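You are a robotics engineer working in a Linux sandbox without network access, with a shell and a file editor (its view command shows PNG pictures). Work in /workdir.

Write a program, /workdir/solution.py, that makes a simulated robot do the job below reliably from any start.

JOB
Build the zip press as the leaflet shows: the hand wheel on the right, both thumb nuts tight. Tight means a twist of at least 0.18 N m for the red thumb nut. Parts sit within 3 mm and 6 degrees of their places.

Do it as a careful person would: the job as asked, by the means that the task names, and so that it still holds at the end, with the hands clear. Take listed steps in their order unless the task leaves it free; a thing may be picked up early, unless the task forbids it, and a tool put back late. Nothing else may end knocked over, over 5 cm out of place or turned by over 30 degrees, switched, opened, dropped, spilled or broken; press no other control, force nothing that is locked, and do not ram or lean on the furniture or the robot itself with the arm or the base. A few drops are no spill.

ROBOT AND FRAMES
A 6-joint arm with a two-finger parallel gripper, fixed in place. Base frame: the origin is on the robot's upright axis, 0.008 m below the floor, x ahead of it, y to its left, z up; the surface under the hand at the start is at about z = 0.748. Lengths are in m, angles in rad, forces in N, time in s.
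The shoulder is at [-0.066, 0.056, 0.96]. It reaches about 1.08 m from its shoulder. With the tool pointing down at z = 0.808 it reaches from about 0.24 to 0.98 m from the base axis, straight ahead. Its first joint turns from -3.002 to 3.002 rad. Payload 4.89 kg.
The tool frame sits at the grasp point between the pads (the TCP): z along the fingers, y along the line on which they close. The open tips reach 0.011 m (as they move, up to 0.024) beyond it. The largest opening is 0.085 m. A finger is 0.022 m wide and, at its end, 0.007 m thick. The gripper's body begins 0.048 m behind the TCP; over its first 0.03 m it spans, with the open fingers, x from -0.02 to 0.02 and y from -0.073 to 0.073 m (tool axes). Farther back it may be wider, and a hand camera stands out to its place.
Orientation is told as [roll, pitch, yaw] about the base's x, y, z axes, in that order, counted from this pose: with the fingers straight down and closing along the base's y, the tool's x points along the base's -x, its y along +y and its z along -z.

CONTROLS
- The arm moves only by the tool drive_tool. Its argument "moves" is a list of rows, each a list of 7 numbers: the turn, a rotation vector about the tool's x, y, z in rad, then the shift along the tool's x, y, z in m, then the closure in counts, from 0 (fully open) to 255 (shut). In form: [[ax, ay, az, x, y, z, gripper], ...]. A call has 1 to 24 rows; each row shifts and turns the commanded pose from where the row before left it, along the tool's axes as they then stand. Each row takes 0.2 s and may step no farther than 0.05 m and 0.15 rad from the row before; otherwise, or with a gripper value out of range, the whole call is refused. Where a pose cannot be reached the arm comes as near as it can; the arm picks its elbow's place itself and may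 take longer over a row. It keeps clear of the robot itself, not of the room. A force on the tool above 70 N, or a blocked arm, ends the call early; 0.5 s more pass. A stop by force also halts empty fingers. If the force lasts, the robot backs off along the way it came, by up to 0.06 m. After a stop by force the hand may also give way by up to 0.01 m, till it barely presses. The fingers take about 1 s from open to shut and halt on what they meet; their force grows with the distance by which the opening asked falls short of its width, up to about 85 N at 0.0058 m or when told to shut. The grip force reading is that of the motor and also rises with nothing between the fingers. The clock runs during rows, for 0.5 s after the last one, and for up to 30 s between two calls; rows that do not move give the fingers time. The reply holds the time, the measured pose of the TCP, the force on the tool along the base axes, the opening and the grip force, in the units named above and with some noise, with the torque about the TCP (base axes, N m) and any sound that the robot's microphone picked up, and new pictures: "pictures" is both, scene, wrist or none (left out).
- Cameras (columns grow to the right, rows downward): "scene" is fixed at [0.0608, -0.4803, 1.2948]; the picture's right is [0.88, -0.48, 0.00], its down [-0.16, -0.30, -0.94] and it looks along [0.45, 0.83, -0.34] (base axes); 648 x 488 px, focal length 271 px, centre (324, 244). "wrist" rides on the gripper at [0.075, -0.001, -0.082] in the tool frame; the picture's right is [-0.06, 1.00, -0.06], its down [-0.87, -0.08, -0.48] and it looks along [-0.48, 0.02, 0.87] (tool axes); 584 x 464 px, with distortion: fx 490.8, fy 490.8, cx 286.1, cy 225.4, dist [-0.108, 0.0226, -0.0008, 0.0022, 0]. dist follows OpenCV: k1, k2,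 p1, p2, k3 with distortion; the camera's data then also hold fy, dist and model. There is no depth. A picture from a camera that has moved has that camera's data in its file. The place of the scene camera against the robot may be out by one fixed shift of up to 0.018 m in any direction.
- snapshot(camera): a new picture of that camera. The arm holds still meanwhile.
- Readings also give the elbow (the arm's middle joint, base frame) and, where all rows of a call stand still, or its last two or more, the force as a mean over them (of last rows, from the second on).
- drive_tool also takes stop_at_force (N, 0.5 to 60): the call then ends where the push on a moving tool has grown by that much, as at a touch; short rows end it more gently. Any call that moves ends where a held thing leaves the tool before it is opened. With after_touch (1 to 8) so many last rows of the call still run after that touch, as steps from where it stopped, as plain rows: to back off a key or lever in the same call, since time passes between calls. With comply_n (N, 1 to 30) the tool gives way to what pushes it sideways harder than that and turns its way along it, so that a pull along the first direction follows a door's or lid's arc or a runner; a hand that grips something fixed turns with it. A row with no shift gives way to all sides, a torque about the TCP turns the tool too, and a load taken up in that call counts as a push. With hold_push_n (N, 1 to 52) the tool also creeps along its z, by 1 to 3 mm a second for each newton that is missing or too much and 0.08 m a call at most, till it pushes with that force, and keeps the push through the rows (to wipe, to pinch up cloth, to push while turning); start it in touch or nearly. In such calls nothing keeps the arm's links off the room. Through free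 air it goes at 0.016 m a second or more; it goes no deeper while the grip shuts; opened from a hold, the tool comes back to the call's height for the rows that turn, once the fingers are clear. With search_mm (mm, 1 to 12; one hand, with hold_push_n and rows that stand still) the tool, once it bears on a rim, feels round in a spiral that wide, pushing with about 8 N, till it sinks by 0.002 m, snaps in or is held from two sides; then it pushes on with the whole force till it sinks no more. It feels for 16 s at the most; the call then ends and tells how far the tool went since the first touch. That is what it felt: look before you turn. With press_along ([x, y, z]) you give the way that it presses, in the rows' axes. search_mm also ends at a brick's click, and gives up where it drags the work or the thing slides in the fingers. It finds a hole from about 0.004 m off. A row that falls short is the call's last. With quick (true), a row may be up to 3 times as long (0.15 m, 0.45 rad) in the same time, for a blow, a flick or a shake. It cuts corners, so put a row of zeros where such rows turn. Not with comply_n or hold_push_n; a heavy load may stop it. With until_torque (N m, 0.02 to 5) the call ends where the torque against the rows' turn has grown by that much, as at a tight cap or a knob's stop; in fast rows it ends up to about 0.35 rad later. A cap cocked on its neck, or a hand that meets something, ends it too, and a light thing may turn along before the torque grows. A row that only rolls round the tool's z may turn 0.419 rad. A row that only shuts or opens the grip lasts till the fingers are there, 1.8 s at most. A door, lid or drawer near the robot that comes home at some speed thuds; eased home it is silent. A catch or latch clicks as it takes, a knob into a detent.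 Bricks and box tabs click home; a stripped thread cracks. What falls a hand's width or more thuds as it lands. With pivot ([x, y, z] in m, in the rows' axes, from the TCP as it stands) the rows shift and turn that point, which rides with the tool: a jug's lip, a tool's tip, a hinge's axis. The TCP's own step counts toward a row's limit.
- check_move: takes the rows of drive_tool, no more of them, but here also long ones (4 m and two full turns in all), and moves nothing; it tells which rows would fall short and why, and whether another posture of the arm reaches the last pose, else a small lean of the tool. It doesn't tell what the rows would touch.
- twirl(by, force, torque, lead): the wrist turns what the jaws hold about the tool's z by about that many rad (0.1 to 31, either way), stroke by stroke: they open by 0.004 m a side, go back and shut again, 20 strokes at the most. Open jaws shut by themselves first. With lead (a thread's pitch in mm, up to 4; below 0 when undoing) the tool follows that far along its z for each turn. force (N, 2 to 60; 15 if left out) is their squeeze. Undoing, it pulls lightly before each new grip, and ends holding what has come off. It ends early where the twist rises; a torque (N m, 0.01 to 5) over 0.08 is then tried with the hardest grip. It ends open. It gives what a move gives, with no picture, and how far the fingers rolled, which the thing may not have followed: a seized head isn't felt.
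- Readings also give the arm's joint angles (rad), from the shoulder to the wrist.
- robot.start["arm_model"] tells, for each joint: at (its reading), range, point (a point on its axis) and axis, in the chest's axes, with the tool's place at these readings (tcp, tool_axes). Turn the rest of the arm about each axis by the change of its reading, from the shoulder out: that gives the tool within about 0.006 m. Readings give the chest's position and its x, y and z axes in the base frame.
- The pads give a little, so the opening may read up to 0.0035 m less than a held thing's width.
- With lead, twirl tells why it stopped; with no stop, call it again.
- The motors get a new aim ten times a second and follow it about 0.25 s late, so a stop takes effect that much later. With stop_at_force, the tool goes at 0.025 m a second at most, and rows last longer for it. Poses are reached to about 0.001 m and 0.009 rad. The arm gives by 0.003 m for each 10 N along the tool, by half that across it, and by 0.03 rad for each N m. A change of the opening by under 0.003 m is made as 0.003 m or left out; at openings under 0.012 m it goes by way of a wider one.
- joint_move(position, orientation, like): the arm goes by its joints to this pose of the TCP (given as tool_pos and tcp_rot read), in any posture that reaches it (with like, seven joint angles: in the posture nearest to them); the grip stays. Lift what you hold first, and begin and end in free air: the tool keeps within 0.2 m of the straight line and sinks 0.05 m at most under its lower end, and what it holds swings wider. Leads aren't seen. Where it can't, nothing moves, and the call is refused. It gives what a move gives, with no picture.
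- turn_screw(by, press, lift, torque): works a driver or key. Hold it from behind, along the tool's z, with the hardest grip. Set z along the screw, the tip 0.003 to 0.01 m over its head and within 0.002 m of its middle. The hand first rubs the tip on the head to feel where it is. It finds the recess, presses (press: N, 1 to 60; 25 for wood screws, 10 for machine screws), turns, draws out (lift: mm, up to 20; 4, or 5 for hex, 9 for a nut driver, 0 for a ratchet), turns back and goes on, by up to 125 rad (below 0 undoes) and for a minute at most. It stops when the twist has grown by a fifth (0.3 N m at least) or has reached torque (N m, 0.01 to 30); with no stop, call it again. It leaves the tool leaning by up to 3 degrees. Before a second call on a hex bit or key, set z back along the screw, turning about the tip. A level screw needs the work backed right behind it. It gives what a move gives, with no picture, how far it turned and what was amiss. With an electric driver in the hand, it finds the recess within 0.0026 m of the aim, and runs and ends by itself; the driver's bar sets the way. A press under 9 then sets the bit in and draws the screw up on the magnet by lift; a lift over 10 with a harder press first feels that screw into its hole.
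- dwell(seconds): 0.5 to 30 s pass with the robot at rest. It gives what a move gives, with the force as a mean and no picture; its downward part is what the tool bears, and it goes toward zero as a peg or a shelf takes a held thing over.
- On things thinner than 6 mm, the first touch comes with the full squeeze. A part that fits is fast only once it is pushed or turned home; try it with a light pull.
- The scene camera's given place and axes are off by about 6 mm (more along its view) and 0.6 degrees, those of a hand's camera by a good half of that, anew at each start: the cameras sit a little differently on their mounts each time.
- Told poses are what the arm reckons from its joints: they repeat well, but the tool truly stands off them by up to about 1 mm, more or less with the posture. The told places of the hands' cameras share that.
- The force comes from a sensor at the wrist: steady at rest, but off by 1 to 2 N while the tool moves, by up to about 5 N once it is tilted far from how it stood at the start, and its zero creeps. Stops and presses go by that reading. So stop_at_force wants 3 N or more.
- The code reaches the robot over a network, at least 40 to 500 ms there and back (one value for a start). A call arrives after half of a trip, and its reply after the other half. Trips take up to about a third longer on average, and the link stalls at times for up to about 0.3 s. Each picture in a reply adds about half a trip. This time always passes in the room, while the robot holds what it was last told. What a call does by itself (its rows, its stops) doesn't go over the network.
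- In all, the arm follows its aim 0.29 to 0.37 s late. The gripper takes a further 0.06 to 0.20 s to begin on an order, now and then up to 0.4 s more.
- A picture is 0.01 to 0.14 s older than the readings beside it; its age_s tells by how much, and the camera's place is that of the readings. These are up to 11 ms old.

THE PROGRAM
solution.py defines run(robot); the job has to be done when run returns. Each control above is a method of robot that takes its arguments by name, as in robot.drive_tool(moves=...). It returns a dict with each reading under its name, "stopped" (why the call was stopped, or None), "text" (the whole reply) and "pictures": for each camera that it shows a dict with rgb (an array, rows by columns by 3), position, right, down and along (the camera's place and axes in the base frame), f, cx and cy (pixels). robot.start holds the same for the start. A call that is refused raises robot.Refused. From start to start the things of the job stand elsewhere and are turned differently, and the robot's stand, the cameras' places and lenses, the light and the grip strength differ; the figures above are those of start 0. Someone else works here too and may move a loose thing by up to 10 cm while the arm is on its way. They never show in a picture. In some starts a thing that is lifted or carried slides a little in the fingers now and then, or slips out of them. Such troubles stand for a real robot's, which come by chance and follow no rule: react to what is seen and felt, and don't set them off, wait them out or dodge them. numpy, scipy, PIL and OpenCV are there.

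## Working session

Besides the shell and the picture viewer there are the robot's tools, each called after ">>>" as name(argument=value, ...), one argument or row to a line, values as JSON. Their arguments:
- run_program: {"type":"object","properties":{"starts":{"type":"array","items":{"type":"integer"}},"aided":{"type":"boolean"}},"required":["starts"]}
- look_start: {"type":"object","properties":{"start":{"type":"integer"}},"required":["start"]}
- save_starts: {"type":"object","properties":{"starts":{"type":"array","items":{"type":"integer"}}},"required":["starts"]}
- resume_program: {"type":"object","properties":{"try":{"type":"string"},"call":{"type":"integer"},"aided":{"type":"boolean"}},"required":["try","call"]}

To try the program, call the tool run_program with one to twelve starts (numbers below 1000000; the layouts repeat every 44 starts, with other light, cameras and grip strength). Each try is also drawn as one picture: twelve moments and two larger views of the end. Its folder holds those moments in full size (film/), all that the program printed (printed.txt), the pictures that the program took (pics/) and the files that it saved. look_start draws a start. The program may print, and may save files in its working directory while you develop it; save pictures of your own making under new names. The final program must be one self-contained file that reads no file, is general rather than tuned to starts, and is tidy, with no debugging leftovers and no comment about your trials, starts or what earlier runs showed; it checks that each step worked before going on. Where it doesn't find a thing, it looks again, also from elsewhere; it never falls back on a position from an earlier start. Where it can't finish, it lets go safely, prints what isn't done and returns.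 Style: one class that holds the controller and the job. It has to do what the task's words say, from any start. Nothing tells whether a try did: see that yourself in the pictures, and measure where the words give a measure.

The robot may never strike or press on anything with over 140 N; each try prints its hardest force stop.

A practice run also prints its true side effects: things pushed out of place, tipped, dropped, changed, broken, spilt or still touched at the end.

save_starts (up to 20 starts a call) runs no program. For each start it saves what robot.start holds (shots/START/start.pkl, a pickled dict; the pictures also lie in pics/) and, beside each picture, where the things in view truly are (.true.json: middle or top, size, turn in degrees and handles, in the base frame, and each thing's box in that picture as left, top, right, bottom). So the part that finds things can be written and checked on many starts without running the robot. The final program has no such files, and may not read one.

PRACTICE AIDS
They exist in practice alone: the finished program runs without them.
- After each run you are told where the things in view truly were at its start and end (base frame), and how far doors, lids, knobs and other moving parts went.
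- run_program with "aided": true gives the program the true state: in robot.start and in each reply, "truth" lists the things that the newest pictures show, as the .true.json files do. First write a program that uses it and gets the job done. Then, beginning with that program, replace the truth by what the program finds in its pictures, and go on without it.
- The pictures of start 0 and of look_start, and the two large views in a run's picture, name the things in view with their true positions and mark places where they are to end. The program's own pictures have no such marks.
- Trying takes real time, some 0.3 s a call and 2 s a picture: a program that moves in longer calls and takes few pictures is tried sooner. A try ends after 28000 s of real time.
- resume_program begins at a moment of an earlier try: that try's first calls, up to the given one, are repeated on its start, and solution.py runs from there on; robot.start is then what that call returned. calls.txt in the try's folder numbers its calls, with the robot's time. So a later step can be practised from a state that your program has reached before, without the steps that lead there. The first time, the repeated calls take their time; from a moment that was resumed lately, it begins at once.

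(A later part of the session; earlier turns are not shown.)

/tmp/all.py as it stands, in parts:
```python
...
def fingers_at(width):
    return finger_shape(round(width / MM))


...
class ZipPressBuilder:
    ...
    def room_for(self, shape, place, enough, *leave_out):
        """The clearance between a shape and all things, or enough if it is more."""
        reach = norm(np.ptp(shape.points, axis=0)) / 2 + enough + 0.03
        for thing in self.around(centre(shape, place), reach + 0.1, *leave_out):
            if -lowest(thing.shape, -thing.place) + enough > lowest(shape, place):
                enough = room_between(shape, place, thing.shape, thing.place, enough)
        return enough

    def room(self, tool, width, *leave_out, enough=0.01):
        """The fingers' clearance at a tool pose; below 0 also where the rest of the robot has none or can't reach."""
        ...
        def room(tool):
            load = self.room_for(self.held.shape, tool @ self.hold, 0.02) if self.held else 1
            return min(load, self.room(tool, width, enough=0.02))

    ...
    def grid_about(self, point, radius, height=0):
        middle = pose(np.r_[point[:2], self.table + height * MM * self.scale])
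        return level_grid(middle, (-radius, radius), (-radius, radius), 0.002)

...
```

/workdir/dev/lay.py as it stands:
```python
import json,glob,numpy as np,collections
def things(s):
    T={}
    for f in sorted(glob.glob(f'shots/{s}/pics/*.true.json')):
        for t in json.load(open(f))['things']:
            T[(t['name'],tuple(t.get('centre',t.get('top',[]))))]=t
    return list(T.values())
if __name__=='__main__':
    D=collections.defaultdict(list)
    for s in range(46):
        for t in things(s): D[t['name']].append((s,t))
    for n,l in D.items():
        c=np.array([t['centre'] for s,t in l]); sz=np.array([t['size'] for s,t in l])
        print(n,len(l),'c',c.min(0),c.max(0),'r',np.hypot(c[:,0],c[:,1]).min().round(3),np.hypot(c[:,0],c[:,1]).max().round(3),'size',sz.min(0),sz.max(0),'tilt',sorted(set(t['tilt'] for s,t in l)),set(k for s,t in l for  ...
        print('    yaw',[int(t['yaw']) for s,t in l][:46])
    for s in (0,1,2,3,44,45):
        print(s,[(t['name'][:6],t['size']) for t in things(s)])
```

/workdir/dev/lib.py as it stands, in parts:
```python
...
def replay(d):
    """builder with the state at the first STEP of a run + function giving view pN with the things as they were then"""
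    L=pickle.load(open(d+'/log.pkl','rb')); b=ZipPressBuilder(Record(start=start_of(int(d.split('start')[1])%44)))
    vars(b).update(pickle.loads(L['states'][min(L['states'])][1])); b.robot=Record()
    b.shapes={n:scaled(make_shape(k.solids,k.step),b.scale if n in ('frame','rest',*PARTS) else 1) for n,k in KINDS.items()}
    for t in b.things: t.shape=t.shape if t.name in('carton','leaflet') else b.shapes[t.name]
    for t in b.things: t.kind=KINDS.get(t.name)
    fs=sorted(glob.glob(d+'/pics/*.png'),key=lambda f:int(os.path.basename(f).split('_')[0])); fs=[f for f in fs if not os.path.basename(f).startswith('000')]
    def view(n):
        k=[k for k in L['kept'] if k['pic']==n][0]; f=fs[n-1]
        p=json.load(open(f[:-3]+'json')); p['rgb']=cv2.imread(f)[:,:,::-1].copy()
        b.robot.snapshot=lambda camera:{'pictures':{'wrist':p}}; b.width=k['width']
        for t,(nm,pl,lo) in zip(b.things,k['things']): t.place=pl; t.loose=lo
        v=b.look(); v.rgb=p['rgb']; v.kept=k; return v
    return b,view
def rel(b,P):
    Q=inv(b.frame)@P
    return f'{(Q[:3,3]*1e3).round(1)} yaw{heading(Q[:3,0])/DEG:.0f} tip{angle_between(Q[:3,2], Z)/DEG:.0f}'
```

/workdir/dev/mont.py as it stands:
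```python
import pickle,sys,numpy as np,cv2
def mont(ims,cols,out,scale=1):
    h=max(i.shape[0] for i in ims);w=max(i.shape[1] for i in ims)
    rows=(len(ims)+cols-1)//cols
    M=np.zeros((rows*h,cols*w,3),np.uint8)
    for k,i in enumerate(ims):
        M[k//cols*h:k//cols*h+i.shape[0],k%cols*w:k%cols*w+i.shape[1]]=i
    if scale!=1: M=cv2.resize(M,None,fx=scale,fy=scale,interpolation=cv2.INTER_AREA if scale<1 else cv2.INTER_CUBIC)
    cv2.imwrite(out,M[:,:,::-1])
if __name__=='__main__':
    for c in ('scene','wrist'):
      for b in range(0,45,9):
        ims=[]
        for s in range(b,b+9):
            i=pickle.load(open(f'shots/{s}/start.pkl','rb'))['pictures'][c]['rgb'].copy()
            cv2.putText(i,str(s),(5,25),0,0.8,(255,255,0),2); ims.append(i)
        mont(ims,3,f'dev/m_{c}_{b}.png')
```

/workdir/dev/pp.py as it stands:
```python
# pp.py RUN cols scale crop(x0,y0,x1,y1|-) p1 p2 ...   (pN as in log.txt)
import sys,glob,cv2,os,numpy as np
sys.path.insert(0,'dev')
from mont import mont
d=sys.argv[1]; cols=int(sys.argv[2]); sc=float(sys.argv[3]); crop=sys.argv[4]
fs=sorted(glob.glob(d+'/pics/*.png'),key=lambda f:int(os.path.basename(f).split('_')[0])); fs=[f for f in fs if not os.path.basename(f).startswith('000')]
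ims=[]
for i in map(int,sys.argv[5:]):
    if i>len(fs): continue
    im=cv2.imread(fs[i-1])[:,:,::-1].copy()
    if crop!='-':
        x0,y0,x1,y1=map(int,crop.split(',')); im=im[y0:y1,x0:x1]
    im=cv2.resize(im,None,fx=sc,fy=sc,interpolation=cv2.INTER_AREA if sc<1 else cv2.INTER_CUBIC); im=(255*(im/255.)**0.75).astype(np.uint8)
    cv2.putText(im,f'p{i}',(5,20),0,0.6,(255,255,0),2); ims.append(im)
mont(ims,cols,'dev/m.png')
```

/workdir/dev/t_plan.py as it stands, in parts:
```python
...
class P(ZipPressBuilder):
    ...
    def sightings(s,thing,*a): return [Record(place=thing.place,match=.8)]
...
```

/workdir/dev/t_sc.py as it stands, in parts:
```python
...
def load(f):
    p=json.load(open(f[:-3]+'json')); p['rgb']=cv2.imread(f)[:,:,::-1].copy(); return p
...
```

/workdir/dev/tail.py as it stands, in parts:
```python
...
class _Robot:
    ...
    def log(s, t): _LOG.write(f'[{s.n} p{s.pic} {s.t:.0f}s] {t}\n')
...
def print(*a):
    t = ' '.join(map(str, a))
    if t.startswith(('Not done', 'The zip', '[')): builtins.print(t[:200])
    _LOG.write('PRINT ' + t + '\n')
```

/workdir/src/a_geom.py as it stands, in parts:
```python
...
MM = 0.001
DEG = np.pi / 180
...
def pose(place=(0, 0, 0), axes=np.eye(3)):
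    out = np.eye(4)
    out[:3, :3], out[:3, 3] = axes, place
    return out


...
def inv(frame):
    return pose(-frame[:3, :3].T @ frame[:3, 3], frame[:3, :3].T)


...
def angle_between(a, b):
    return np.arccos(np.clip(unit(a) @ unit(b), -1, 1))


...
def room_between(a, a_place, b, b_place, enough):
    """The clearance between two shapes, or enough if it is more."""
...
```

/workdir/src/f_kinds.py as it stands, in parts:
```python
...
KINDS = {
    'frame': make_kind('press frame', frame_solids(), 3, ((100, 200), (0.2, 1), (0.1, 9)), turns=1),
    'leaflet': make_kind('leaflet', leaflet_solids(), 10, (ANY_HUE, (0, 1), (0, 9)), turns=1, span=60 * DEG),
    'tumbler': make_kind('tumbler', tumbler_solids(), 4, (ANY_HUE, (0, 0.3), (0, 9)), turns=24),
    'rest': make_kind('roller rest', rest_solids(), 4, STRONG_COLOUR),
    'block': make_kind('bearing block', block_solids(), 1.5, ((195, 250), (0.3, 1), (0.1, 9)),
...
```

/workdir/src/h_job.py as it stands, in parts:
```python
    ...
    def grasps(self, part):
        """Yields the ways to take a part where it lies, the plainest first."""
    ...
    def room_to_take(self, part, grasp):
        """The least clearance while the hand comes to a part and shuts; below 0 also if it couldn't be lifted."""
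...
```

```bash
cd /workdir && for s in 47 54; do echo "=== $s"; grep -E "DROP|SEEK|EXAMINED|PICK|TROUBLE|PRINT" runs/016_start$s/log.txt | grep -v "^PRINT.*:" | cut -c1-170 | head -45; done; ls runs/016_start47
```

```text
=== 47
[40 p20 92s] PICK block [25.7 84.   0. ] yaw112 tip0 tilt0 w20/32 cost0.2 -> final [-56.3   0.   11.3] yaw0 tip0
[58 p25 128s] PICK block [-186.7  -93.4    0. ] yaw33 tip0 tilt0 w20/32 cost0.2 -> final [56.3  0.  11.3] yaw0 tip0
[76 p30 165s] PICK silver [152.1  47.   29.1] yaw-1 tip0 tilt0 w28/40 cost0.3 -> final [-0.   0.  33.8] yaw0 tip0
[83 p32 180s] DROP silver at [  0.   -1.4 115.5] yaw0 tip0 height 95
[83 p32 180s] TROUBLE the drive roller isn't in the fingers
[84 p32 182s] SEEK silver
[97 p38 225s] EXAMINED silver [10.   1.4 57.5] yaw-2 tip38
[106 p42 261s] EXAMINED silver [10.   1.5 57.5] yaw-2 tip38
[106 p42 261s] PICK silver [10.   1.5 57.5] yaw-2 tip38 tilt10 w28/40 cost1.8 -> final [-0.   0.  33.8] yaw0 tip0
[109 p43 285s] TROUBLE the drive roller is no longer where it was
[118 p47 304s] EXAMINED silver [10.   1.4 57.2] yaw-2 tip38
[118 p47 304s] PICK silver [10.   1.4 57.2] yaw-2 tip38 tilt10 w28/40 cost1.8 -> final [-0.   0.  33.8] yaw0 tip0
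[121 p48 319s] TROUBLE the drive roller is no longer where it was
[130 p52 337s] EXAMINED silver [ 9.9  1.4 57.1] yaw-2 tip38
[130 p52 337s] PICK silver [ 9.9  1.4 57.1] yaw-2 tip38 tilt10 w28/40 cost1.8 -> final [-0.   0.  33.8] yaw0 tip0
[133 p53 352s] TROUBLE the drive roller is no longer where it was
[142 p57 371s] EXAMINED silver [ 9.9  1.4 57.3] yaw-2 tip38
[142 p57 371s] PICK silver [ 9.9  1.4 57.3] yaw-2 tip38 tilt10 w28/40 cost1.8 -> final [-0.   0.  33.8] yaw0 tip0
[145 p58 385s] TROUBLE the drive roller is no longer where it was
[154 p62 404s] EXAMINED silver [ 9.8  1.5 57.1] yaw-2 tip38
[154 p62 404s] PICK silver [ 9.8  1.5 57.1] yaw-2 tip38 tilt10 w28/40 cost1.8 -> final [-0.   0.  33.8] yaw0 tip0
[157 p63 418s] TROUBLE the drive roller is no longer where it was
[166 p67 437s] EXAMINED silver [10.   1.5 57.3] yaw-3 tip38
[166 p67 437s] PICK silver [10.   1.5 57.3] yaw-3 tip38 tilt10 w28/40 cost1.8 -> final [-0.   0.  33.8] yaw0 tip0
[169 p68 451s] TROUBLE the drive roller is no longer where it was
[178 p72 470s] EXAMINED silver [ 9.9  1.5 57.1] yaw-2 tip38
[178 p72 470s] PICK silver [ 9.9  1.5 57.1] yaw-2 tip38 tilt10 w28/40 cost1.8 -> final [-0.   0.  33.8] yaw0 tip0
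[181 p73 494s] TROUBLE the drive roller is no longer where it was
[190 p77 513s] EXAMINED silver [ 9.9  1.4 57.5] yaw-2 tip38
[190 p77 513s] PICK silver [ 9.9  1.4 57.5] yaw-2 tip38 tilt10 w28/40 cost1.8 -> final [-0.   0.  33.8] yaw0 tip0
[193 p78 538s] TROUBLE the drive roller is no longer where it was
[202 p82 556s] EXAMINED silver [10.1  1.5 56.9] yaw-3 tip38
[202 p82 556s] PICK silver [10.1  1.5 56.9] yaw-3 tip38 tilt10 w28/40 cost1.8 -> final [-0.   0.  33.8] yaw0 tip0
[205 p83 570s] TROUBLE the drive roller is no longer where it was
[214 p87 590s] EXAMINED silver [ 9.9  1.3 57.3] yaw-2 tip38
[214 p87 590s] PICK silver [ 9.9  1.3 57.3] yaw-2 tip38 tilt10 w28/40 cost1.8 -> final [-0.   0.  33.8] yaw0 tip0
[217 p88 618s] TROUBLE the drive roller is no longer where it was
[226 p92 638s] EXAMINED silver [ 9.9  1.6 57. ] yaw-3 tip38
[226 p92 638s] PICK silver [ 9.9  1.6 57. ] yaw-3 tip38 tilt10 w28/40 cost1.8 -> final [-0.   0.  33.8] yaw0 tip0
[229 p93 653s] TROUBLE the drive roller is no longer where it was
[238 p97 672s] EXAMINED silver [ 9.9  1.5 57.1] yaw-3 tip38
[238 p97 672s] PICK silver [ 9.9  1.5 57.1] yaw-3 tip38 tilt10 w28/40 cost1.8 -> final [-0.   0.  33.8] yaw0 tip0
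[241 p98 688s] TROUBLE the drive roller is no longer where it was
[250 p102 707s] EXAMINED silver [10.   1.4 57.4] yaw-2 tip38
[250 p102 707s] PICK silver [10.   1.4 57.4] yaw-2 tip38 tilt10 w28/40 cost1.8 -> final [-0.   0.  33.8] yaw0 tip0
=== 54
[40 p20 92s] PICK block [134.6  32.8  -0. ] yaw41 tip0 tilt0 w20/32 cost0.2 -> final [-58.6   0.   11.7] yaw0 tip0
[47 p22 107s] DROP block at [ 61.1  30.3 110. ] yaw26 tip1 height 110
[47 p22 107s] TROUBLE the bearing block isn't in the fingers
[48 p22 109s] SEEK block
[61 p28 145s] EXAMINED block [170.4 -13.5  10.2] yaw80 tip90
[63 p29 150s] PICK block [-146.1   52.1   -0. ] yaw57 tip0 tilt0 w20/32 cost0.2 -> final [-58.6   0.   11.7] yaw0 tip0
[81 p34 187s] PICK block [-234.4   77.9    0. ] yaw-54 tip0 tilt0 w20/32 cost0.2 -> final [58.6 -0.  11.7] yaw0 tip0
[99 p39 230s] PICK silver [281.  -31.5  30.3] yaw-12 tip0 tilt0 w29/41 cost0.3 -> final [ 0.   0.  35.2] yaw0 tip0
[106 p41 246s] DROP silver at [ 92.4   6.2 131.1] yaw-4 tip0 height 110
[106 p41 246s] TROUBLE the drive roller isn't in the fingers
[107 p41 248s] SEEK silver
[120 p47 294s] EXAMINED silver [118.6  -8.3  32.9] yaw-8 tip7
[129 p51 323s] EXAMINED silver [118.3  -8.2  33.3] yaw-8 tip7
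[129 p51 323s] PICK silver [118.3  -8.2  33.3] yaw-8 tip7 tilt0 w29/41 cost0.4 -> final [ 0.   0.  35.2] yaw0 tip0
[148 p56 374s] PICK block [-431.7   47.4   -0. ] yaw33 tip0 tilt0 w20/32 cost0.1 -> final [-58.6  -0.   41. ] yaw0 tip0
[155 p58 391s] DROP block at [-115.3   25.8   88.7] yaw6 tip0 height 89
[155 p58 391s] TROUBLE the bearing block isn't in the fingers
[156 p58 393s] SEEK block
[169 p64 428s] EXAMINED block [-130.9   31.5   10.2] yaw76 tip90
[172 p65 439s] PICK block [-131.3   31.4   10.2] yaw84 tip90 tilt0 w28/40 cost17.2 -> PARK [-165.3   91.    10.2] yaw84 tip90
[189 p69 481s] PICK block [167.2  -3.6  10.2] yaw86 tip90 tilt0 w28/40 cost17.3 -> PARK [ 254.7 -154.    10.2] yaw84 tip90
[206 p73 522s] PICK block [-164.8   91.6   10.2] yaw84 tip90 tilt35 w28/40 cost4.8 -> PARK [-175.   80.    0.] yaw-42 tip0
[222 p77 559s] PICK block [-175.2   81.5   -0. ] yaw-42 tip0 tilt0 w20/32 cost0.1 -> final [-58.6  -0.   41. ] yaw0 tip0
[239 p82 595s] PICK block [ 254.4 -153.3   10.2] yaw83 tip90 tilt0 w28/40 cost16.7 -> PARK [-165.3   91.    10.2] yaw84 tip90
[255 p86 631s] PICK block [-165.9   91.3   10.2] yaw84 tip90 tilt35 w28/40 cost4.8 -> PARK [-175.   80.    0.] yaw-42 tip0
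[271 p90 668s] PICK block [-175.7   81.1   -0. ] yaw-42 tip0 tilt0 w20/32 cost0.2 -> final [58.6 -0.  41. ] yaw0 tip0
[288 p95 706s] PICK orange [-288.8  -82.    30.3] yaw21 tip0 tilt0 w29/41 cost0.4 -> final [-0.   0.  64.5] yaw0 tip0
[295 p97 723s] DROP orange at [-39.3  -0.4 124.2] yaw2 tip0 height 110
[295 p97 723s] TROUBLE the rubber roller isn't in the fingers
[296 p97 724s] SEEK orange
[309 p103 763s] EXAMINED orange [-118.5   16.3   39. ] yaw-18 tip29
[318 p107 792s] EXAMINED orange [-118.4   16.3   38.6] yaw-18 tip29
[318 p107 792s] PICK orange [-118.4   16.3   38.6] yaw-18 tip29 tilt0 w29/41 cost0.4 -> final [-0.   0.  64.5] yaw0 tip0
[336 p112 836s] PICK bridge [226.9 164.3  -0. ] yaw7 tip0 tilt0 w49/61 cost0.3 -> final [-0.   0.  70.8] yaw0 tip0
[343 p114 854s] DROP bridge at [57.3 58.4 94.4] yaw2 tip0 height 94
[343 p114 854s] TROUBLE the bridge plate isn't in the fingers
[344 p114 856s] SEEK bridge
[357 p120 890s] EXAMINED bridge [ 73.5 126.1  19.2] yaw2 tip180
[360 p121 902s] PICK nut [-27.4 118.7  -0. ] yaw48 tip0 tilt0 w25/37 cost0.6 -> PARK [-140.  115.    0.] yaw48 tip0
[367 p123 918s] DROP nut at [-103.2  118.1   19.8] yaw38 tip0 height 20
[367 p123 918s] TROUBLE the thumb nut isn't in the fingers
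[368 p123 924s] SEEK nut
[381 p129 956s] EXAMINED nut [-109.9   97.6   12.6] yaw83 tip90
[383 p130 962s] TROUBLE the bridge plate can't be taken where it lies
[386 p131 968s] TROUBLE the bridge plate can't be taken where it lies
calls.txt
film
film.png
log.pkl
log.txt
pics
printed.txt
solution.py
```

```bash
cd /workdir && cat > dev/lg.sh <<'E'
#!/bin/sh
# dev/lg.sh RUNDIR [from_call] [n]
grep -E "DROP|SEEK|EXAMINED|PICK|TROUBLE" $1/log.txt | awk -v f=${2:-0} '{n=substr($1,2)+0; if(n>=f) print}' | sed -E 's/ +/ /g; s/\[ /[/g; s/-> final.*/-> F/; s/TROUBLE the/T/' | grep -v "isn't in the fingers" | cut -c1-150 | head -${3:-40}
E
chmod +x dev/lg.sh; for s in 55 56 57 58; do echo "=== $s"; dev/lg.sh runs/016_start$s 0 48; done
```

```text
=== 55
[40 p20 87s] PICK block [-55.9 63.5 0. ] yaw-35 tip0 tilt0 w20/32 cost0.1 -> F
[47 p22 101s] DROP block at [-57.2 -0.4 110.1] yaw-0 tip0 height 110
[48 p22 103s] SEEK block
[61 p28 136s] EXAMINED block [11.1 18.6 11.4] yaw-50 tip0
[69 p32 156s] EXAMINED block [11. 18.6 11.4] yaw130 tip0
[69 p32 156s] PICK block [11. 18.6 11.4] yaw130 tip0 tilt20 w20/32 cost1.8 -> F
[93 p40 210s] EXAMINED block [-16.6 -132.3 -0. ] yaw69 tip0
[93 p40 210s] PICK block [-16.6 -132.3 -0. ] yaw69 tip0 tilt0 w20/32 cost0.3 -> F
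[118 p48 268s] EXAMINED silver [250. -120.4 29.5] yaw-1 tip0
[118 p48 268s] PICK silver [250. -120.4 29.5] yaw-1 tip0 tilt0 w28/40 cost0.3 -> F
[125 p50 288s] DROP silver at [71.1 -19.7 130.8] yaw-0 tip0 height 110
[126 p50 290s] SEEK silver
[139 p56 321s] EXAMINED silver [119.7 -117.4 16. ] yaw22 tip3
[147 p60 349s] EXAMINED silver [119.8 -117.4 16. ] yaw22 tip3
[147 p60 349s] PICK silver [119.8 -117.4 16. ] yaw22 tip3 tilt0 w28/40 cost0.2 -> F
[164 p65 392s] PICK block [-188.8 188.2 0. ] yaw109 tip0 tilt0 w20/32 cost0.2 -> F
[171 p67 407s] DROP block at [-78.1 50.3 109. ] yaw-16 tip0 height 109
[172 p67 408s] SEEK block
[185 p73 440s] EXAMINED block [-88.1 69.1 -0. ] yaw-25 tip0
[187 p74 447s] PICK block [-88.1 69.2 0. ] yaw-25 tip0 tilt0 w20/32 cost0.1 -> F
[204 p79 480s] PICK block [-392.7 -215.3 -0. ] yaw125 tip0 tilt0 w20/32 cost0.3 -> F
[222 p84 518s] PICK orange [-296.7 -109.6 29.5] yaw-34 tip0 tilt0 w28/40 cost0.3 -> F
[229 p86 535s] DROP orange at [-37.7 -2.5 124.2] yaw17 tip0 height 110
[230 p86 538s] SEEK orange
[243 p92 573s] EXAMINED orange [-20.6 63.7 28.4] yaw-109 tip21
[251 p96 599s] EXAMINED orange [-20.6 63.5 28.5] yaw-109 tip21
[251 p96 599s] PICK orange [-20.6 63.5 28.5] yaw-109 tip21 tilt0 w28/40 cost0.2 -> F
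[268 p101 640s] PICK bridge [313.4 130.7 -0. ] yaw-17 tip0 tilt0 w48/60 cost0.9 -> F
[277 p103 664s] DROP bridge at [195.3 90.4 64.9] yaw100 tip0 height 65
[278 p103 668s] SEEK bridge
[291 p109 702s] EXAMINED bridge [215.4 104.4 -0. ] yaw112 tip0
[293 p110 708s] PICK bridge [215.3 104.2 -0. ] yaw112 tip0 tilt0 w48/60 cost1.1 -> F
[301 p112 726s] SEEK bridge
[315 p118 763s] EXAMINED bridge [182.2 118.8 -0. ] yaw126 tip0
[318 p119 781s] PICK bridge [182.3 118.8 -0. ] yaw126 tip0 tilt0 w48/60 cost1.3 -> F
[335 p124 815s] PICK nut [-8.1 151.6 -0. ] yaw45 tip0 tilt0 w25/37 cost0.2 -> F
[358 p129 1028s] PICK nut [-142.8 84.7 0. ] yaw44 tip0 tilt0 w25/37 cost0.2 -> F
[381 p134 1242s] PICK shelf [114.5 68.7 -0. ] yaw58 tip0 tilt0 w4/16 cost0.3 -> F
[388 p136 1260s] DROP shelf at [46.5 -25.4 124.8] yaw-36 tip0 height 125
[389 p136 1261s] SEEK shelf
[401 p142 1300s] EXAMINED shelf [52.4 -9.5 76.4] yaw96 tip37
[409 p146 1338s] EXAMINED shelf [52.5 -9.5 76.5] yaw96 tip37
[409 p146 1338s] T feed shelf can't be taken where it lies
[418 p150 1373s] EXAMINED shelf [52.5 -9.3 76.5] yaw-84 tip37
[418 p150 1373s] T feed shelf can't be taken where it lies
[427 p154 1417s] EXAMINED shelf [52.6 -9.5 76.3] yaw96 tip37
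[427 p154 1417s] T feed shelf can't be taken where it lies
[436 p158 1460s] EXAMINED shelf [52.6 -9.4 76.3] yaw96 tip37
=== 56
[39 p20 84s] PICK block [-80.2 62.9 -0. ] yaw49 tip0 tilt0 w20/32 cost0.2 -> F
[57 p25 119s] PICK block [-321.8 19.1 -0. ] yaw60 tip0 tilt0 w20/32 cost0.2 -> F
[64 p27 136s] DROP block at [-29.8 25.7 124.3] yaw15 tip0 height 124
[65 p27 137s] SEEK block
[78 p33 169s] EXAMINED block [71. 180.6 29.1] yaw77 tip180
[81 p34 178s] PICK block [-281.4 -162.6 0. ] yaw-57 tip0 tilt0 w20/32 cost0.2 -> F
[88 p36 193s] DROP block at [-120.5 -50. 87.8] yaw-27 tip0 height 88
[89 p36 195s] SEEK block
[102 p42 226s] EXAMINED block [-85.6 53.4 10.1] yaw73 tip90
[104 p43 234s] PICK block [-433.7 -56.1 0. ] yaw-27 tip0 tilt0 w20/32 cost0.2 -> F
[123 p48 276s] PICK silver [232.4 -14.6 30.1] yaw-2 tip0 tilt0 w29/41 cost0.4 -> F
[130 p50 291s] DROP silver at [70.9 5.2 131.1] yaw-0 tip0 height 110
[131 p50 292s] SEEK silver
[144 p56 331s] EXAMINED silver [138.4 49.8 16.6] yaw71 tip3
[152 p60 371s] EXAMINED silver [138.5 49.9 16.6] yaw71 tip3
[152 p60 371s] PICK silver [138.5 49.9 16.6] yaw71 tip3 tilt0 w29/41 cost0.2 -> F
[169 p65 408s] PICK block [-85.8 53.6 10.1] yaw71 tip90 tilt35 w28/40 cost4.9 -> PARK [0. -200. 0.] yaw39 tip0
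[185 p69 444s] PICK block [-0.5 -199.6 -0. ] yaw39 tip0 tilt0 w20/32 cost0.2 -> F
[202 p74 479s] PICK block [70.5 181. 29.1] yaw77 tip180 tilt35 w20/26 cost22.0 -> PARK [-9.2 -188.7 14.1] yaw39 tip90
[224 p81 529s] EXAMINED block [-8.7 -188.9 14.1] yaw38 tip90
[224 p81 529s] PICK block [-8.7 -188.9 14.1] yaw38 tip90 tilt0 w20/32 cost16.4 -> PARK [-9.2 -188.7 14.1] yaw39 tip90
[239 p85 557s] PICK block [-9.5 -188.7 14.1] yaw39 tip90 tilt0 w20/32 cost16.4 -> PARK [-9.2 -188.7 14.1] yaw39 tip90
[260 p92 598s] EXAMINED block [-9.2 -189.5 14.1] yaw40 tip90
[260 p92 598s] PICK block [-9.2 -189.5 14.1] yaw40 tip90 tilt0 w20/32 cost16.4 -> PARK [-9.2 -188.7 14.1] yaw39 tip90
[281 p99 642s] EXAMINED block [-9.1 -188.9 14.1] yaw40 tip90
[281 p99 642s] PICK block [-9.1 -188.9 14.1] yaw40 tip90 tilt0 w20/32 cost16.4 -> PARK [-9.2 -188.7 14.1] yaw39 tip90
[296 p103 670s] PICK block [-9.1 -189.1 14.1] yaw40 tip90 tilt0 w20/32 cost16.4 -> PARK [-9.2 -188.7 14.1] yaw39 tip90
[311 p107 698s] PICK block [-9.7 -189. 14.1] yaw39 tip90 tilt0 w20/32 cost16.4 -> PARK [-9.2 -188.7 14.1] yaw39 tip90
[332 p114 740s] EXAMINED block [-9.3 -189. 14.1] yaw39 tip90
[332 p114 740s] PICK block [-9.3 -189. 14.1] yaw39 tip90 tilt0 w20/32 cost16.4 -> PARK [-9.2 -188.7 14.1] yaw39 tip90
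[347 p118 769s] PICK block [-9.4 -189.1 14.1] yaw40 tip90 tilt0 w20/32 cost16.4 -> PARK [-9.2 -188.7 14.1] yaw39 tip90
[362 p122 796s] PICK block [-9.3 -189.2 14.1] yaw40 tip90 tilt0 w20/32 cost16.4 -> PARK [-9.2 -188.7 14.1] yaw39 tip90
[377 p126 823s] PICK block [-9.2 -188.7 14.1] yaw39 tip90 tilt0 w20/32 cost16.4 -> PARK [-9.2 -188.7 14.1] yaw39 tip90
[392 p130 851s] PICK block [-9.1 -188.6 14.1] yaw39 tip90 tilt0 w20/32 cost16.4 -> PARK [-9.2 -188.7 14.1] yaw39 tip90
[407 p134 878s] PICK block [-9.1 -188.4 14.1] yaw39 tip90 tilt0 w20/32 cost16.4 -> PARK [-9.2 -188.7 14.1] yaw39 tip90
[428 p141 919s] EXAMINED block [-9.2 -188.2 14.1] yaw39 tip90
[428 p141 919s] PICK block [-9.2 -188.2 14.1] yaw39 tip90 tilt0 w20/32 cost16.4 -> PARK [-9.2 -188.7 14.1] yaw39 tip90
[443 p145 947s] PICK block [-9.1 -188.9 14.1] yaw40 tip90 tilt0 w20/32 cost16.4 -> PARK [-9.2 -188.7 14.1] yaw39 tip90
[464 p152 988s] EXAMINED block [-9.2 -189.7 14.1] yaw40 tip90
[464 p152 988s] PICK block [-9.2 -189.7 14.1] yaw40 tip90 tilt0 w20/32 cost16.4 -> PARK [-9.2 -188.7 14.1] yaw39 tip90
=== 57
[40 p20 90s] PICK block [-316.4 90.3 0. ] yaw-34 tip0 tilt0 w20/32 cost0.1 -> F
[47 p22 104s] DROP block at [-135.4 46.3 35.3] yaw-11 tip0 height 35
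[48 p22 109s] SEEK block
[61 p28 141s] EXAMINED block [-146.9 59.2 10.2] yaw22 tip90
[63 p29 148s] PICK block [-310.6 -186. 0. ] yaw-36 tip0 tilt0 w20/32 cost0.2 -> F
[70 p31 164s] DROP block at [-95.3 -13.5 124.2] yaw-4 tip0 height 124
[71 p31 165s] SEEK block
[84 p37 198s] EXAMINED block [-113.9 -25.1 -0. ] yaw-3 tip0
[86 p38 204s] PICK block [-114. -25.2 0. ] yaw-3 tip0 tilt20 w20/32 cost1.9 -> F
[104 p43 242s] PICK block [-377.2 -32.7 0. ] yaw-11 tip0 tilt0 w20/32 cost0.1 -> F
[124 p48 285s] PICK silver [183.9 -165.8 30.5] yaw-13 tip0 tilt0 w29/41 cost0.4 -> F
[131 p50 300s] DROP silver at [86. -53.5 131.5] yaw-5 tip0 height 110
[132 p50 301s] SEEK silver
[145 p56 341s] EXAMINED silver [98.2 -64.7 25.2] yaw-6 tip2
[154 p60 380s] EXAMINED silver [98.2 -64.8 25.3] yaw-6 tip2
[154 p60 380s] PICK silver [98.2 -64.8 25.3] yaw-6 tip2 tilt0 w29/41 cost0.4 -> F
[172 p65 435s] PICK block [-423.4 130.8 0. ] yaw-5 tip0 tilt0 w20/32 cost0.1 -> F
[179 p67 450s] DROP block at [-116.4 53. 64. ] yaw-1 tip0 height 64
[180 p67 454s] SEEK block
[193 p73 486s] EXAMINED block [-118.5 110.7 14.3] yaw-86 tip90
[195 p74 491s] PICK block [-145. 58.6 10.2] yaw22 tip90 tilt0 w29/41 cost17.3 -> PARK [10.8 -189.9 10.2] yaw22 tip90
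[213 p78 542s] PICK block [-120.2 110.3 14.3] yaw-86 tip90 tilt35 w20/26 cost7.7 -> PARK [-140. -165. 0.] yaw43 tip0
[228 p82 576s] PICK block [-138.9 -163.7 0. ] yaw43 tip0 tilt0 w20/32 cost0.1 -> F
[245 p87 609s] PICK block [11. -189.3 10.2] yaw22 tip90 tilt35 w29/41 cost3.9 -> PARK [0. -200. 0.] yaw43 tip0
[261 p91 644s] PICK block [0.2 -199. -0. ] yaw43 tip0 tilt0 w20/32 cost0.2 -> F
[278 p96 678s] PICK orange [-291.4 14.9 30.5] yaw-26 tip0 tilt0 w29/41 cost0.3 -> F
[285 p98 694s] DROP orange at [-72.9 16.5 139.3] yaw41 tip0 height 125
[286 p98 696s] SEEK orange
[299 p104 726s] EXAMINED orange [-185.8 59.8 14.4] yaw56 tip0
[301 p105 734s] PICK orange [-186. 59.8 14.4] yaw56 tip0 tilt0 w29/41 cost0.3 -> F
[318 p110 766s] PICK bridge [278.2 102.6 0. ] yaw1 tip0 tilt0 w49/61 cost0.4 -> F
[325 p112 780s] DROP bridge at [149.6 77.1 65.2] yaw1 tip0 height 65
[326 p112 784s] SEEK bridge
[339 p118 816s] EXAMINED bridge [166.9 72. 3.8] yaw-174 tip34
[341 p119 832s] T bridge plate can't be taken where it lies
[344 p120 838s] T bridge plate can't be taken where it lies
[347 p121 844s] T bridge plate can't be taken where it lies
[350 p122 849s] T bridge plate can't be taken where it lies
[353 p123 855s] T bridge plate can't be taken where it lies
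[356 p124 860s] T bridge plate can't be taken where it lies
[359 p125 866s] T bridge plate can't be taken where it lies
[362 p126 871s] T bridge plate can't be taken where it lies
[365 p127 876s] T bridge plate can't be taken where it lies
[368 p128 882s] T bridge plate can't be taken where it lies
[371 p129 887s] T bridge plate can't be taken where it lies
[374 p130 892s] T bridge plate can't be taken where it lies
[377 p131 897s] T bridge plate can't be taken where it lies
[380 p132 902s] T bridge plate can't be taken where it lies
=== 58
[40 p20 82s] PICK block [-32.1 -150.4 0. ] yaw102 tip0 tilt0 w19/31 cost0.2 -> F
[47 p22 94s] DROP block at [-38.9 -61.3 95. ] yaw-35 tip0 height 95
[48 p22 96s] SEEK block
[61 p28 126s] EXAMINED block [-65.2 -181.5 9.6] yaw60 tip90
[64 p29 134s] PICK block [-165.3 -104. -0. ] yaw118 tip0 tilt0 w19/31 cost0.2 -> F
[71 p31 148s] DROP block at [-55.3 -0.5 98.7] yaw0 tip0 height 99
[72 p31 149s] SEEK block
[85 p37 180s] EXAMINED block [-228.8 67.8 9.6] yaw69 tip90
[85 p37 180s] SEEK nut
[99 p43 216s] EXAMINED nut [-101.7 118.7 5.1] yaw-72 tip47
[101 p44 220s] PICK block [-296.7 -57.1 0. ] yaw90 tip0 tilt0 w19/31 cost0.3 -> F
[108 p46 233s] DROP block at [-180. -17.2 49.6] yaw45 tip0 height 50
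[109 p46 237s] SEEK block
[122 p52 268s] EXAMINED block [-223.2 -128.7 9.6] yaw67 tip90
[124 p53 275s] PICK block [-65.4 -181.6 9.6] yaw59 tip90 tilt35 w27/39 cost4.7 -> PARK [-35. -200. 0.] yaw52 tip0
[140 p57 311s] PICK block [-34.5 -200.5 0. ] yaw51 tip0 tilt0 w19/31 cost0.2 -> F
[158 p62 350s] PICK block [-228.7 68.2 9.6] yaw59 tip90 tilt0 w27/39 cost17.9 -> PARK [-26.4 -189.1 9.6] yaw58 tip90
[173 p66 384s] PICK block [-26.1 -189.1 9.6] yaw58 tip90 tilt35 w27/39 cost4.7 -> PARK [-35. -200. 0.] yaw52 tip0
[189 p70 419s] PICK block [-35. -200.4 0. ] yaw52 tip0 tilt0 w19/31 cost0.2 -> F
[207 p75 455s] PICK silver [258.4 -30.3 28.7] yaw-32 tip0 tilt0 w27/39 cost0.4 -> F
[214 p77 469s] DROP silver at [37.3 1.4 129.8] yaw-4 tip0 height 110
[215 p77 470s] SEEK silver
[228 p83 512s] EXAMINED silver no
[235 p86 543s] EXAMINED silver no
[265 p101 614s] EXAMINED silver no
[272 p104 650s] EXAMINED silver no
[302 p119 731s] EXAMINED silver no
[309 p122 766s] EXAMINED silver no
[309 p122 766s] SEEK silver
[339 p137 845s] EXAMINED silver no
[346 p140 876s] EXAMINED silver no
[376 p155 947s] EXAMINED silver no
[383 p158 978s] EXAMINED silver no
[383 p158 978s] T drive roller is nowhere to be seen
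[384 p158 996s] SEEK silver
[414 p173 1056s] EXAMINED silver no
[421 p176 1087s] EXAMINED silver no
[451 p191 1161s] EXAMINED silver no
[458 p194 1192s] EXAMINED silver no
[458 p194 1192s] T drive roller is nowhere to be seen
[459 p194 1210s] SEEK silver
[489 p209 1270s] EXAMINED silver no
[496 p212 1301s] EXAMINED silver no
[526 p227 1374s] EXAMINED silver no
[533 p230 1404s] EXAMINED silver no
[533 p230 1404s] T drive roller is nowhere to be seen
[534 p230 1421s] SEEK silver
[564 p245 1481s] EXAMINED silver no
```

```bash
cd /workdir && python3 dev/pp.py runs/016_start47 3 0.8 - 36 37 38 39 43 40
```

```text
(no output)
```

View /workdir/dev/m.png

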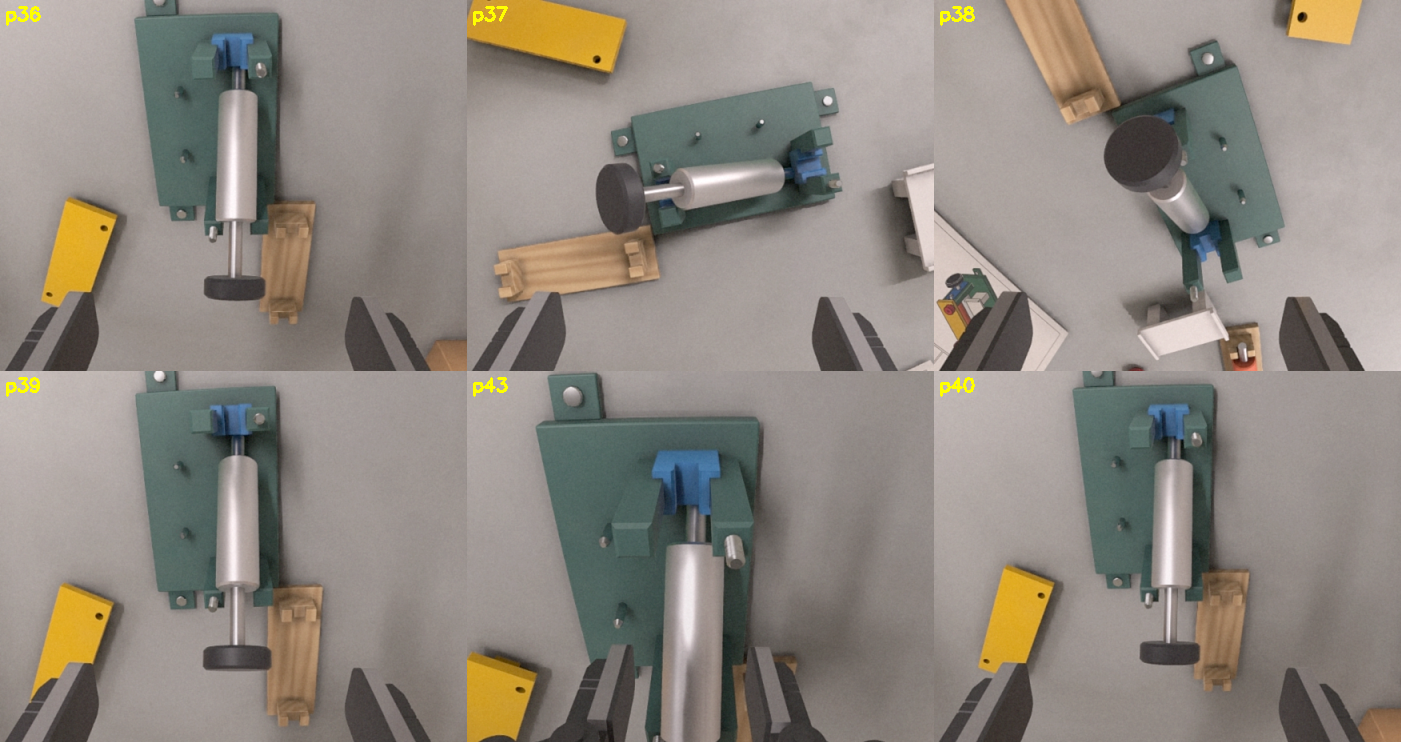

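```bash
cd /workdir && python3 dev/pp.py runs/016_start55 3 0.8 - 140 141 142 && cp dev/m.png dev/m1.png && python3 dev/pp.py runs/016_start58 3 0.8 - 78 79 80 81 82 83 && python3 -c "
import cv2,numpy as np
a=cv2.imread('dev/m1.png');b=cv2.imread('dev/m.png');cv2.imwrite('dev/m.png',np.vstack([a,b]))"; awk '/^\[21[5-9]|^\[22[0-9]|^\[23[0-5]/' runs/016_start58/log.txt | cut -c1-150 | head -30
```

```text
[215 p77 470s]    drive2 [20] [ 41.5   0.4 154.6] F[ 0.4 -0.5 -0.5] w0.0 
[215 p77 470s] STEP drive roller
[215 p77 470s] SEEK silver
[221 p80 482s]   match silver 0.31 v3 g8 [ 81.2 107.7  15.8] yaw-21 tip3
[221 p80 482s] EXAMINE silver [ 81.2 107.7  15.8] yaw-21 tip3
[228 p83 512s]   match silver 0.74 v3 g4 [77.2 95.2 15.4] yaw-13 tip112
[228 p83 512s] EXAMINED silver no
[228 p83 512s] EXAMINE silver [40.1 97.5 28.7] yaw-12 tip0
[235 p86 543s] EXAMINED silver no
```

View /workdir/dev/m.png

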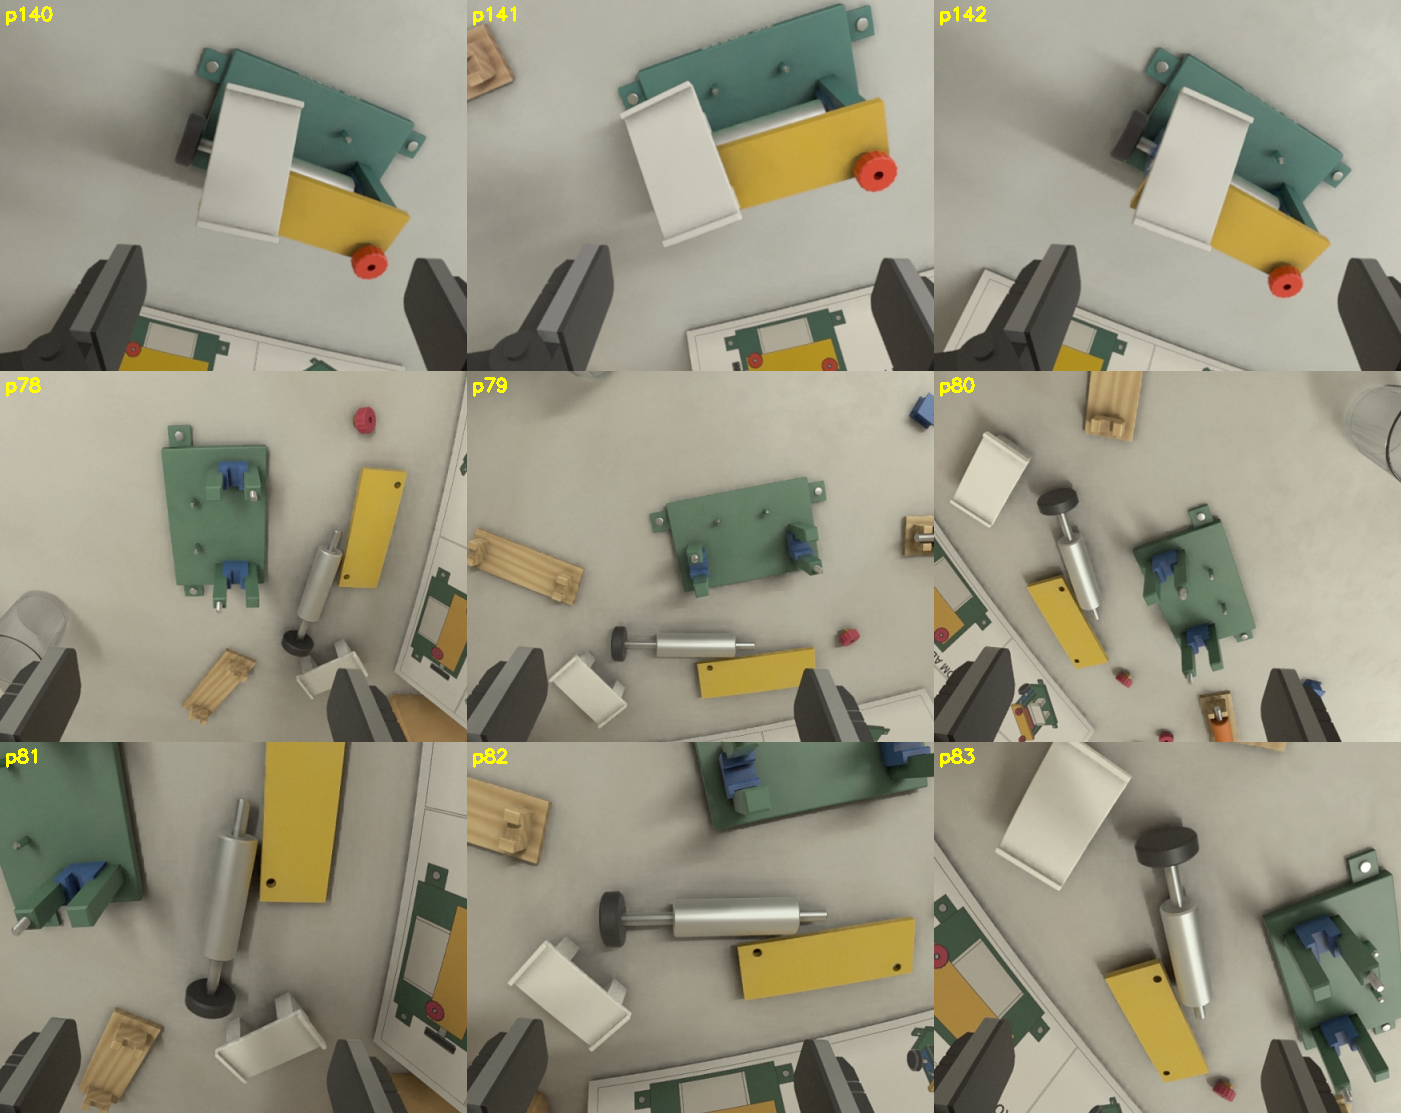

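```bash
cd /workdir && cat >> dev/lib.py <<'E'
def state_at(d,call):
    """builder in the state of the first STEP at or after a call"""
    b,view=replay(d); L=pickle.load(open(d+'/log.pkl','rb')); k=min(k for k in L['states'] if k>=call); S=pickle.loads(L['states'][k][1])
    sh=b.shapes; vars(b).update(S); b.shapes=sh
    for t in b.things: t.shape=t.shape if t.name in('carton','leaflet') else b.shapes[t.name]; t.kind=KINDS.get(t.name)
    return b,view
E
cat > /tmp/a.py <<'E'
exec(open('/workdir/dev/lib.py').read())
b,view=state_at('runs/016_start55',409)
p=[t for t in b.things if t.name=='shelf'][0]; print(rel(b,p.place), (inv(b.frame)@p.place)[:3,:3])
print([round(b.room_for(p.shape,pose(Z*h*MM)@p.place,0.01,p)*1e3,1) for h in (0,5,10,20,40)])
print([round(b.room_for(p.shape,p.place@pose(Z*h*MM),0.01,p)*1e3,1) for h in (0,5,10,20,40)])
n=0
for g in b.grasps(p):
    r=b.room(g.tool,g.opening,p)
    if r>MM:
        n+=1
        if n<12: print(round(g.cost,1),round(g.width*1e3),round(angle_between(g.tool[:3,2],-Z)/DEG),round(r*1e3,1),round(b.room_to_take(p,g)*1e3,1), round(room_between(fingers_at(g.width + 3 * MM), g.tool, p.shape, p.place, MM)*1e3,1))
print(n)
b,view=state_at('runs/016_start58',215)
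for t in b.things: print(t.name, t.place is not None and rel(b,t.place))
V=[view(n) for n in (81,82,83)]
br=[t for t in b.things if t.name=='bridge'][0]
for s in b.sightings(br,V,[b.grid_about(br.place[:3,3],0.1)]): print(rel(b,s.place),s.match)
E
python3 /tmp/a.py; cat dev/t_plan.py
```

```text
[52.5 -9.5 76.5] yaw96 tip37 [[-0.085 -0.992  0.093]
 [ 0.791 -0.124 -0.599]
 [ 0.606  0.023  0.795]]
[np.float64(-0.2), np.float64(0.3), np.float64(0.3), np.float64(-1.1), np.float64(-0.8)]
[np.float64(-0.2), np.float64(-0.2), np.float64(-0.2), np.float64(0.8), 10.0]
1.1 48 1 10.0 -1000.0 1.0
1.1 48 1 10.0 -1000.0 1.0
1.1 48 1 10.0 -1000.0 1.0
1.1 48 1 10.0 -1000.0 1.0
1.8 48 1 10.0 -1000.0 1.0
1.8 48 1 10.0 -1000.0 1.0
1.8 48 1 8.6 -1000.0 1.0
1.8 48 1 8.6 -1000.0 1.0
1.8 48 1 10.0 -1000.0 1.0
1.8 48 1 10.0 -1000.0 1.0
1.8 48 1 8.6 -1000.0 1.0
414
frame [0. 0. 0.] yaw0 tip0
leaflet [ 21.  230.1  -0.2] yaw0 tip0
carton [471.4 327.   -0.2] yaw52 tip0
bridge [  8.5 106.8  -0. ] yaw-31 tip0
orange [-256.2   27.5   28.7] yaw-9 tip0
rest [-256.2   27.5    0. ] yaw-9 tip0
silver False
rest [258.4 -30.3  -0. ] yaw-32 tip0
shelf [210.2 123.2   0. ] yaw-59 tip0
block [-55.5   0.   11.1] yaw0 tip0
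block [55.5  0.  11.1] yaw0 tip0
block [-223.2 -128.7    9.6] yaw67 tip90
block [-284.5  171.2   -0. ] yaw-63 tip0
nut [-101.7  118.7    5.1] yaw-72 tip47
nut [-258.8  122.2    0. ] yaw1 tip0
tumbler [ 124.4 -251.4   -0. ] yaw-8 tip0
[ 12.4 145.6  -0. ] yaw-4 tip0 0.8177282219123785
import sys; sys.path.insert(0,'dev')
from lib import *
import time
class Fake:
    Refused=KeyError
    def __init__(s,st): s.start=st; s.T=pose(st['tool_pos'],Rotation.from_euler('xyz',st['tcp_rot']).as_matrix()@DOWN); s.w=.085; s.t=0; s.hw=0
    def rep(s,**k): return {'tool_pos':s.T[:3,3].copy(),'tcp_rot':Rotation.from_matrix(s.T[:3,:3]@DOWN).as_euler('xyz'),'gripper_width':s.w,'stopped':None,'text':'',**k}
    def drive_tool(s,moves,**k):
        for m in moves:
            assert norm(np.array(m[:3]))<.15 and norm(np.array(m[3:6]))<.05
            s.T=s.T@pose(m[3:6],rot(m[:3])); s.t+=.2
        s.t+=.7; s.w=.085*(1-m[6]/255) if m[6]<255 else s.hw; return s.rep()
    def twirl(s,**k): s.w=.037; return s.rep(text='rose to the torque')
class P(ZipPressBuilder):
    log=''
    def look(s):
        v=make_view(s.robot.start['pictures']['wrist']) if not hasattr(s,'v') else s.v; s.v=v; v.told=s.tool@s.told_mount; v.tool=s.tool; v.width=s.width; s.place_camera(v); return v
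    def match(s,thing,views,g,spread=None): return Record(place=g[0],match=.8)
    def sightings(s,thing,*a): return [Record(place=thing.place,match=.8)]
    def measure_hold(s): pass
    def look_at(s,*a,**k):
        v=super().look_at(*a,**k)
        if v is None: s.log+=' NOVIEW'
        return v
    def grip(s,part,g):
        s.robot.hw=g.width; s.log+=f" {part.name[:3]}{'' if g.target.final else '>PARK'}({angle_between(g.tool[:3,2],-Z)/DEG:.0f},{g.cost:.1f},{s.room_to_take(part,g)*1e3:.0f})"; super().grip(part,g)
def world(s,cls=P):
    W=pickle.load(open(f'dev/worlds/{s}.pkl','rb')); b=cls(Fake(start_of(s))); b.frame=W['frame']; b.table=b.frame[2,3]; b.resize(W['scale'])
    for n,p,sh in W['things']: b.add_thing(n,p,sh,n in PARTS)
    b.survey=lambda:True; b.carrying_height=LIFT; return b
if __name__=='__main__':
  for s in map(int,sys.argv[1:]):
    b=world(s); t=time.time(); b.build(); print(s,b.log,'sim',round(b.robot.t),'cpu',round(time.time()-t),flush=True)
```

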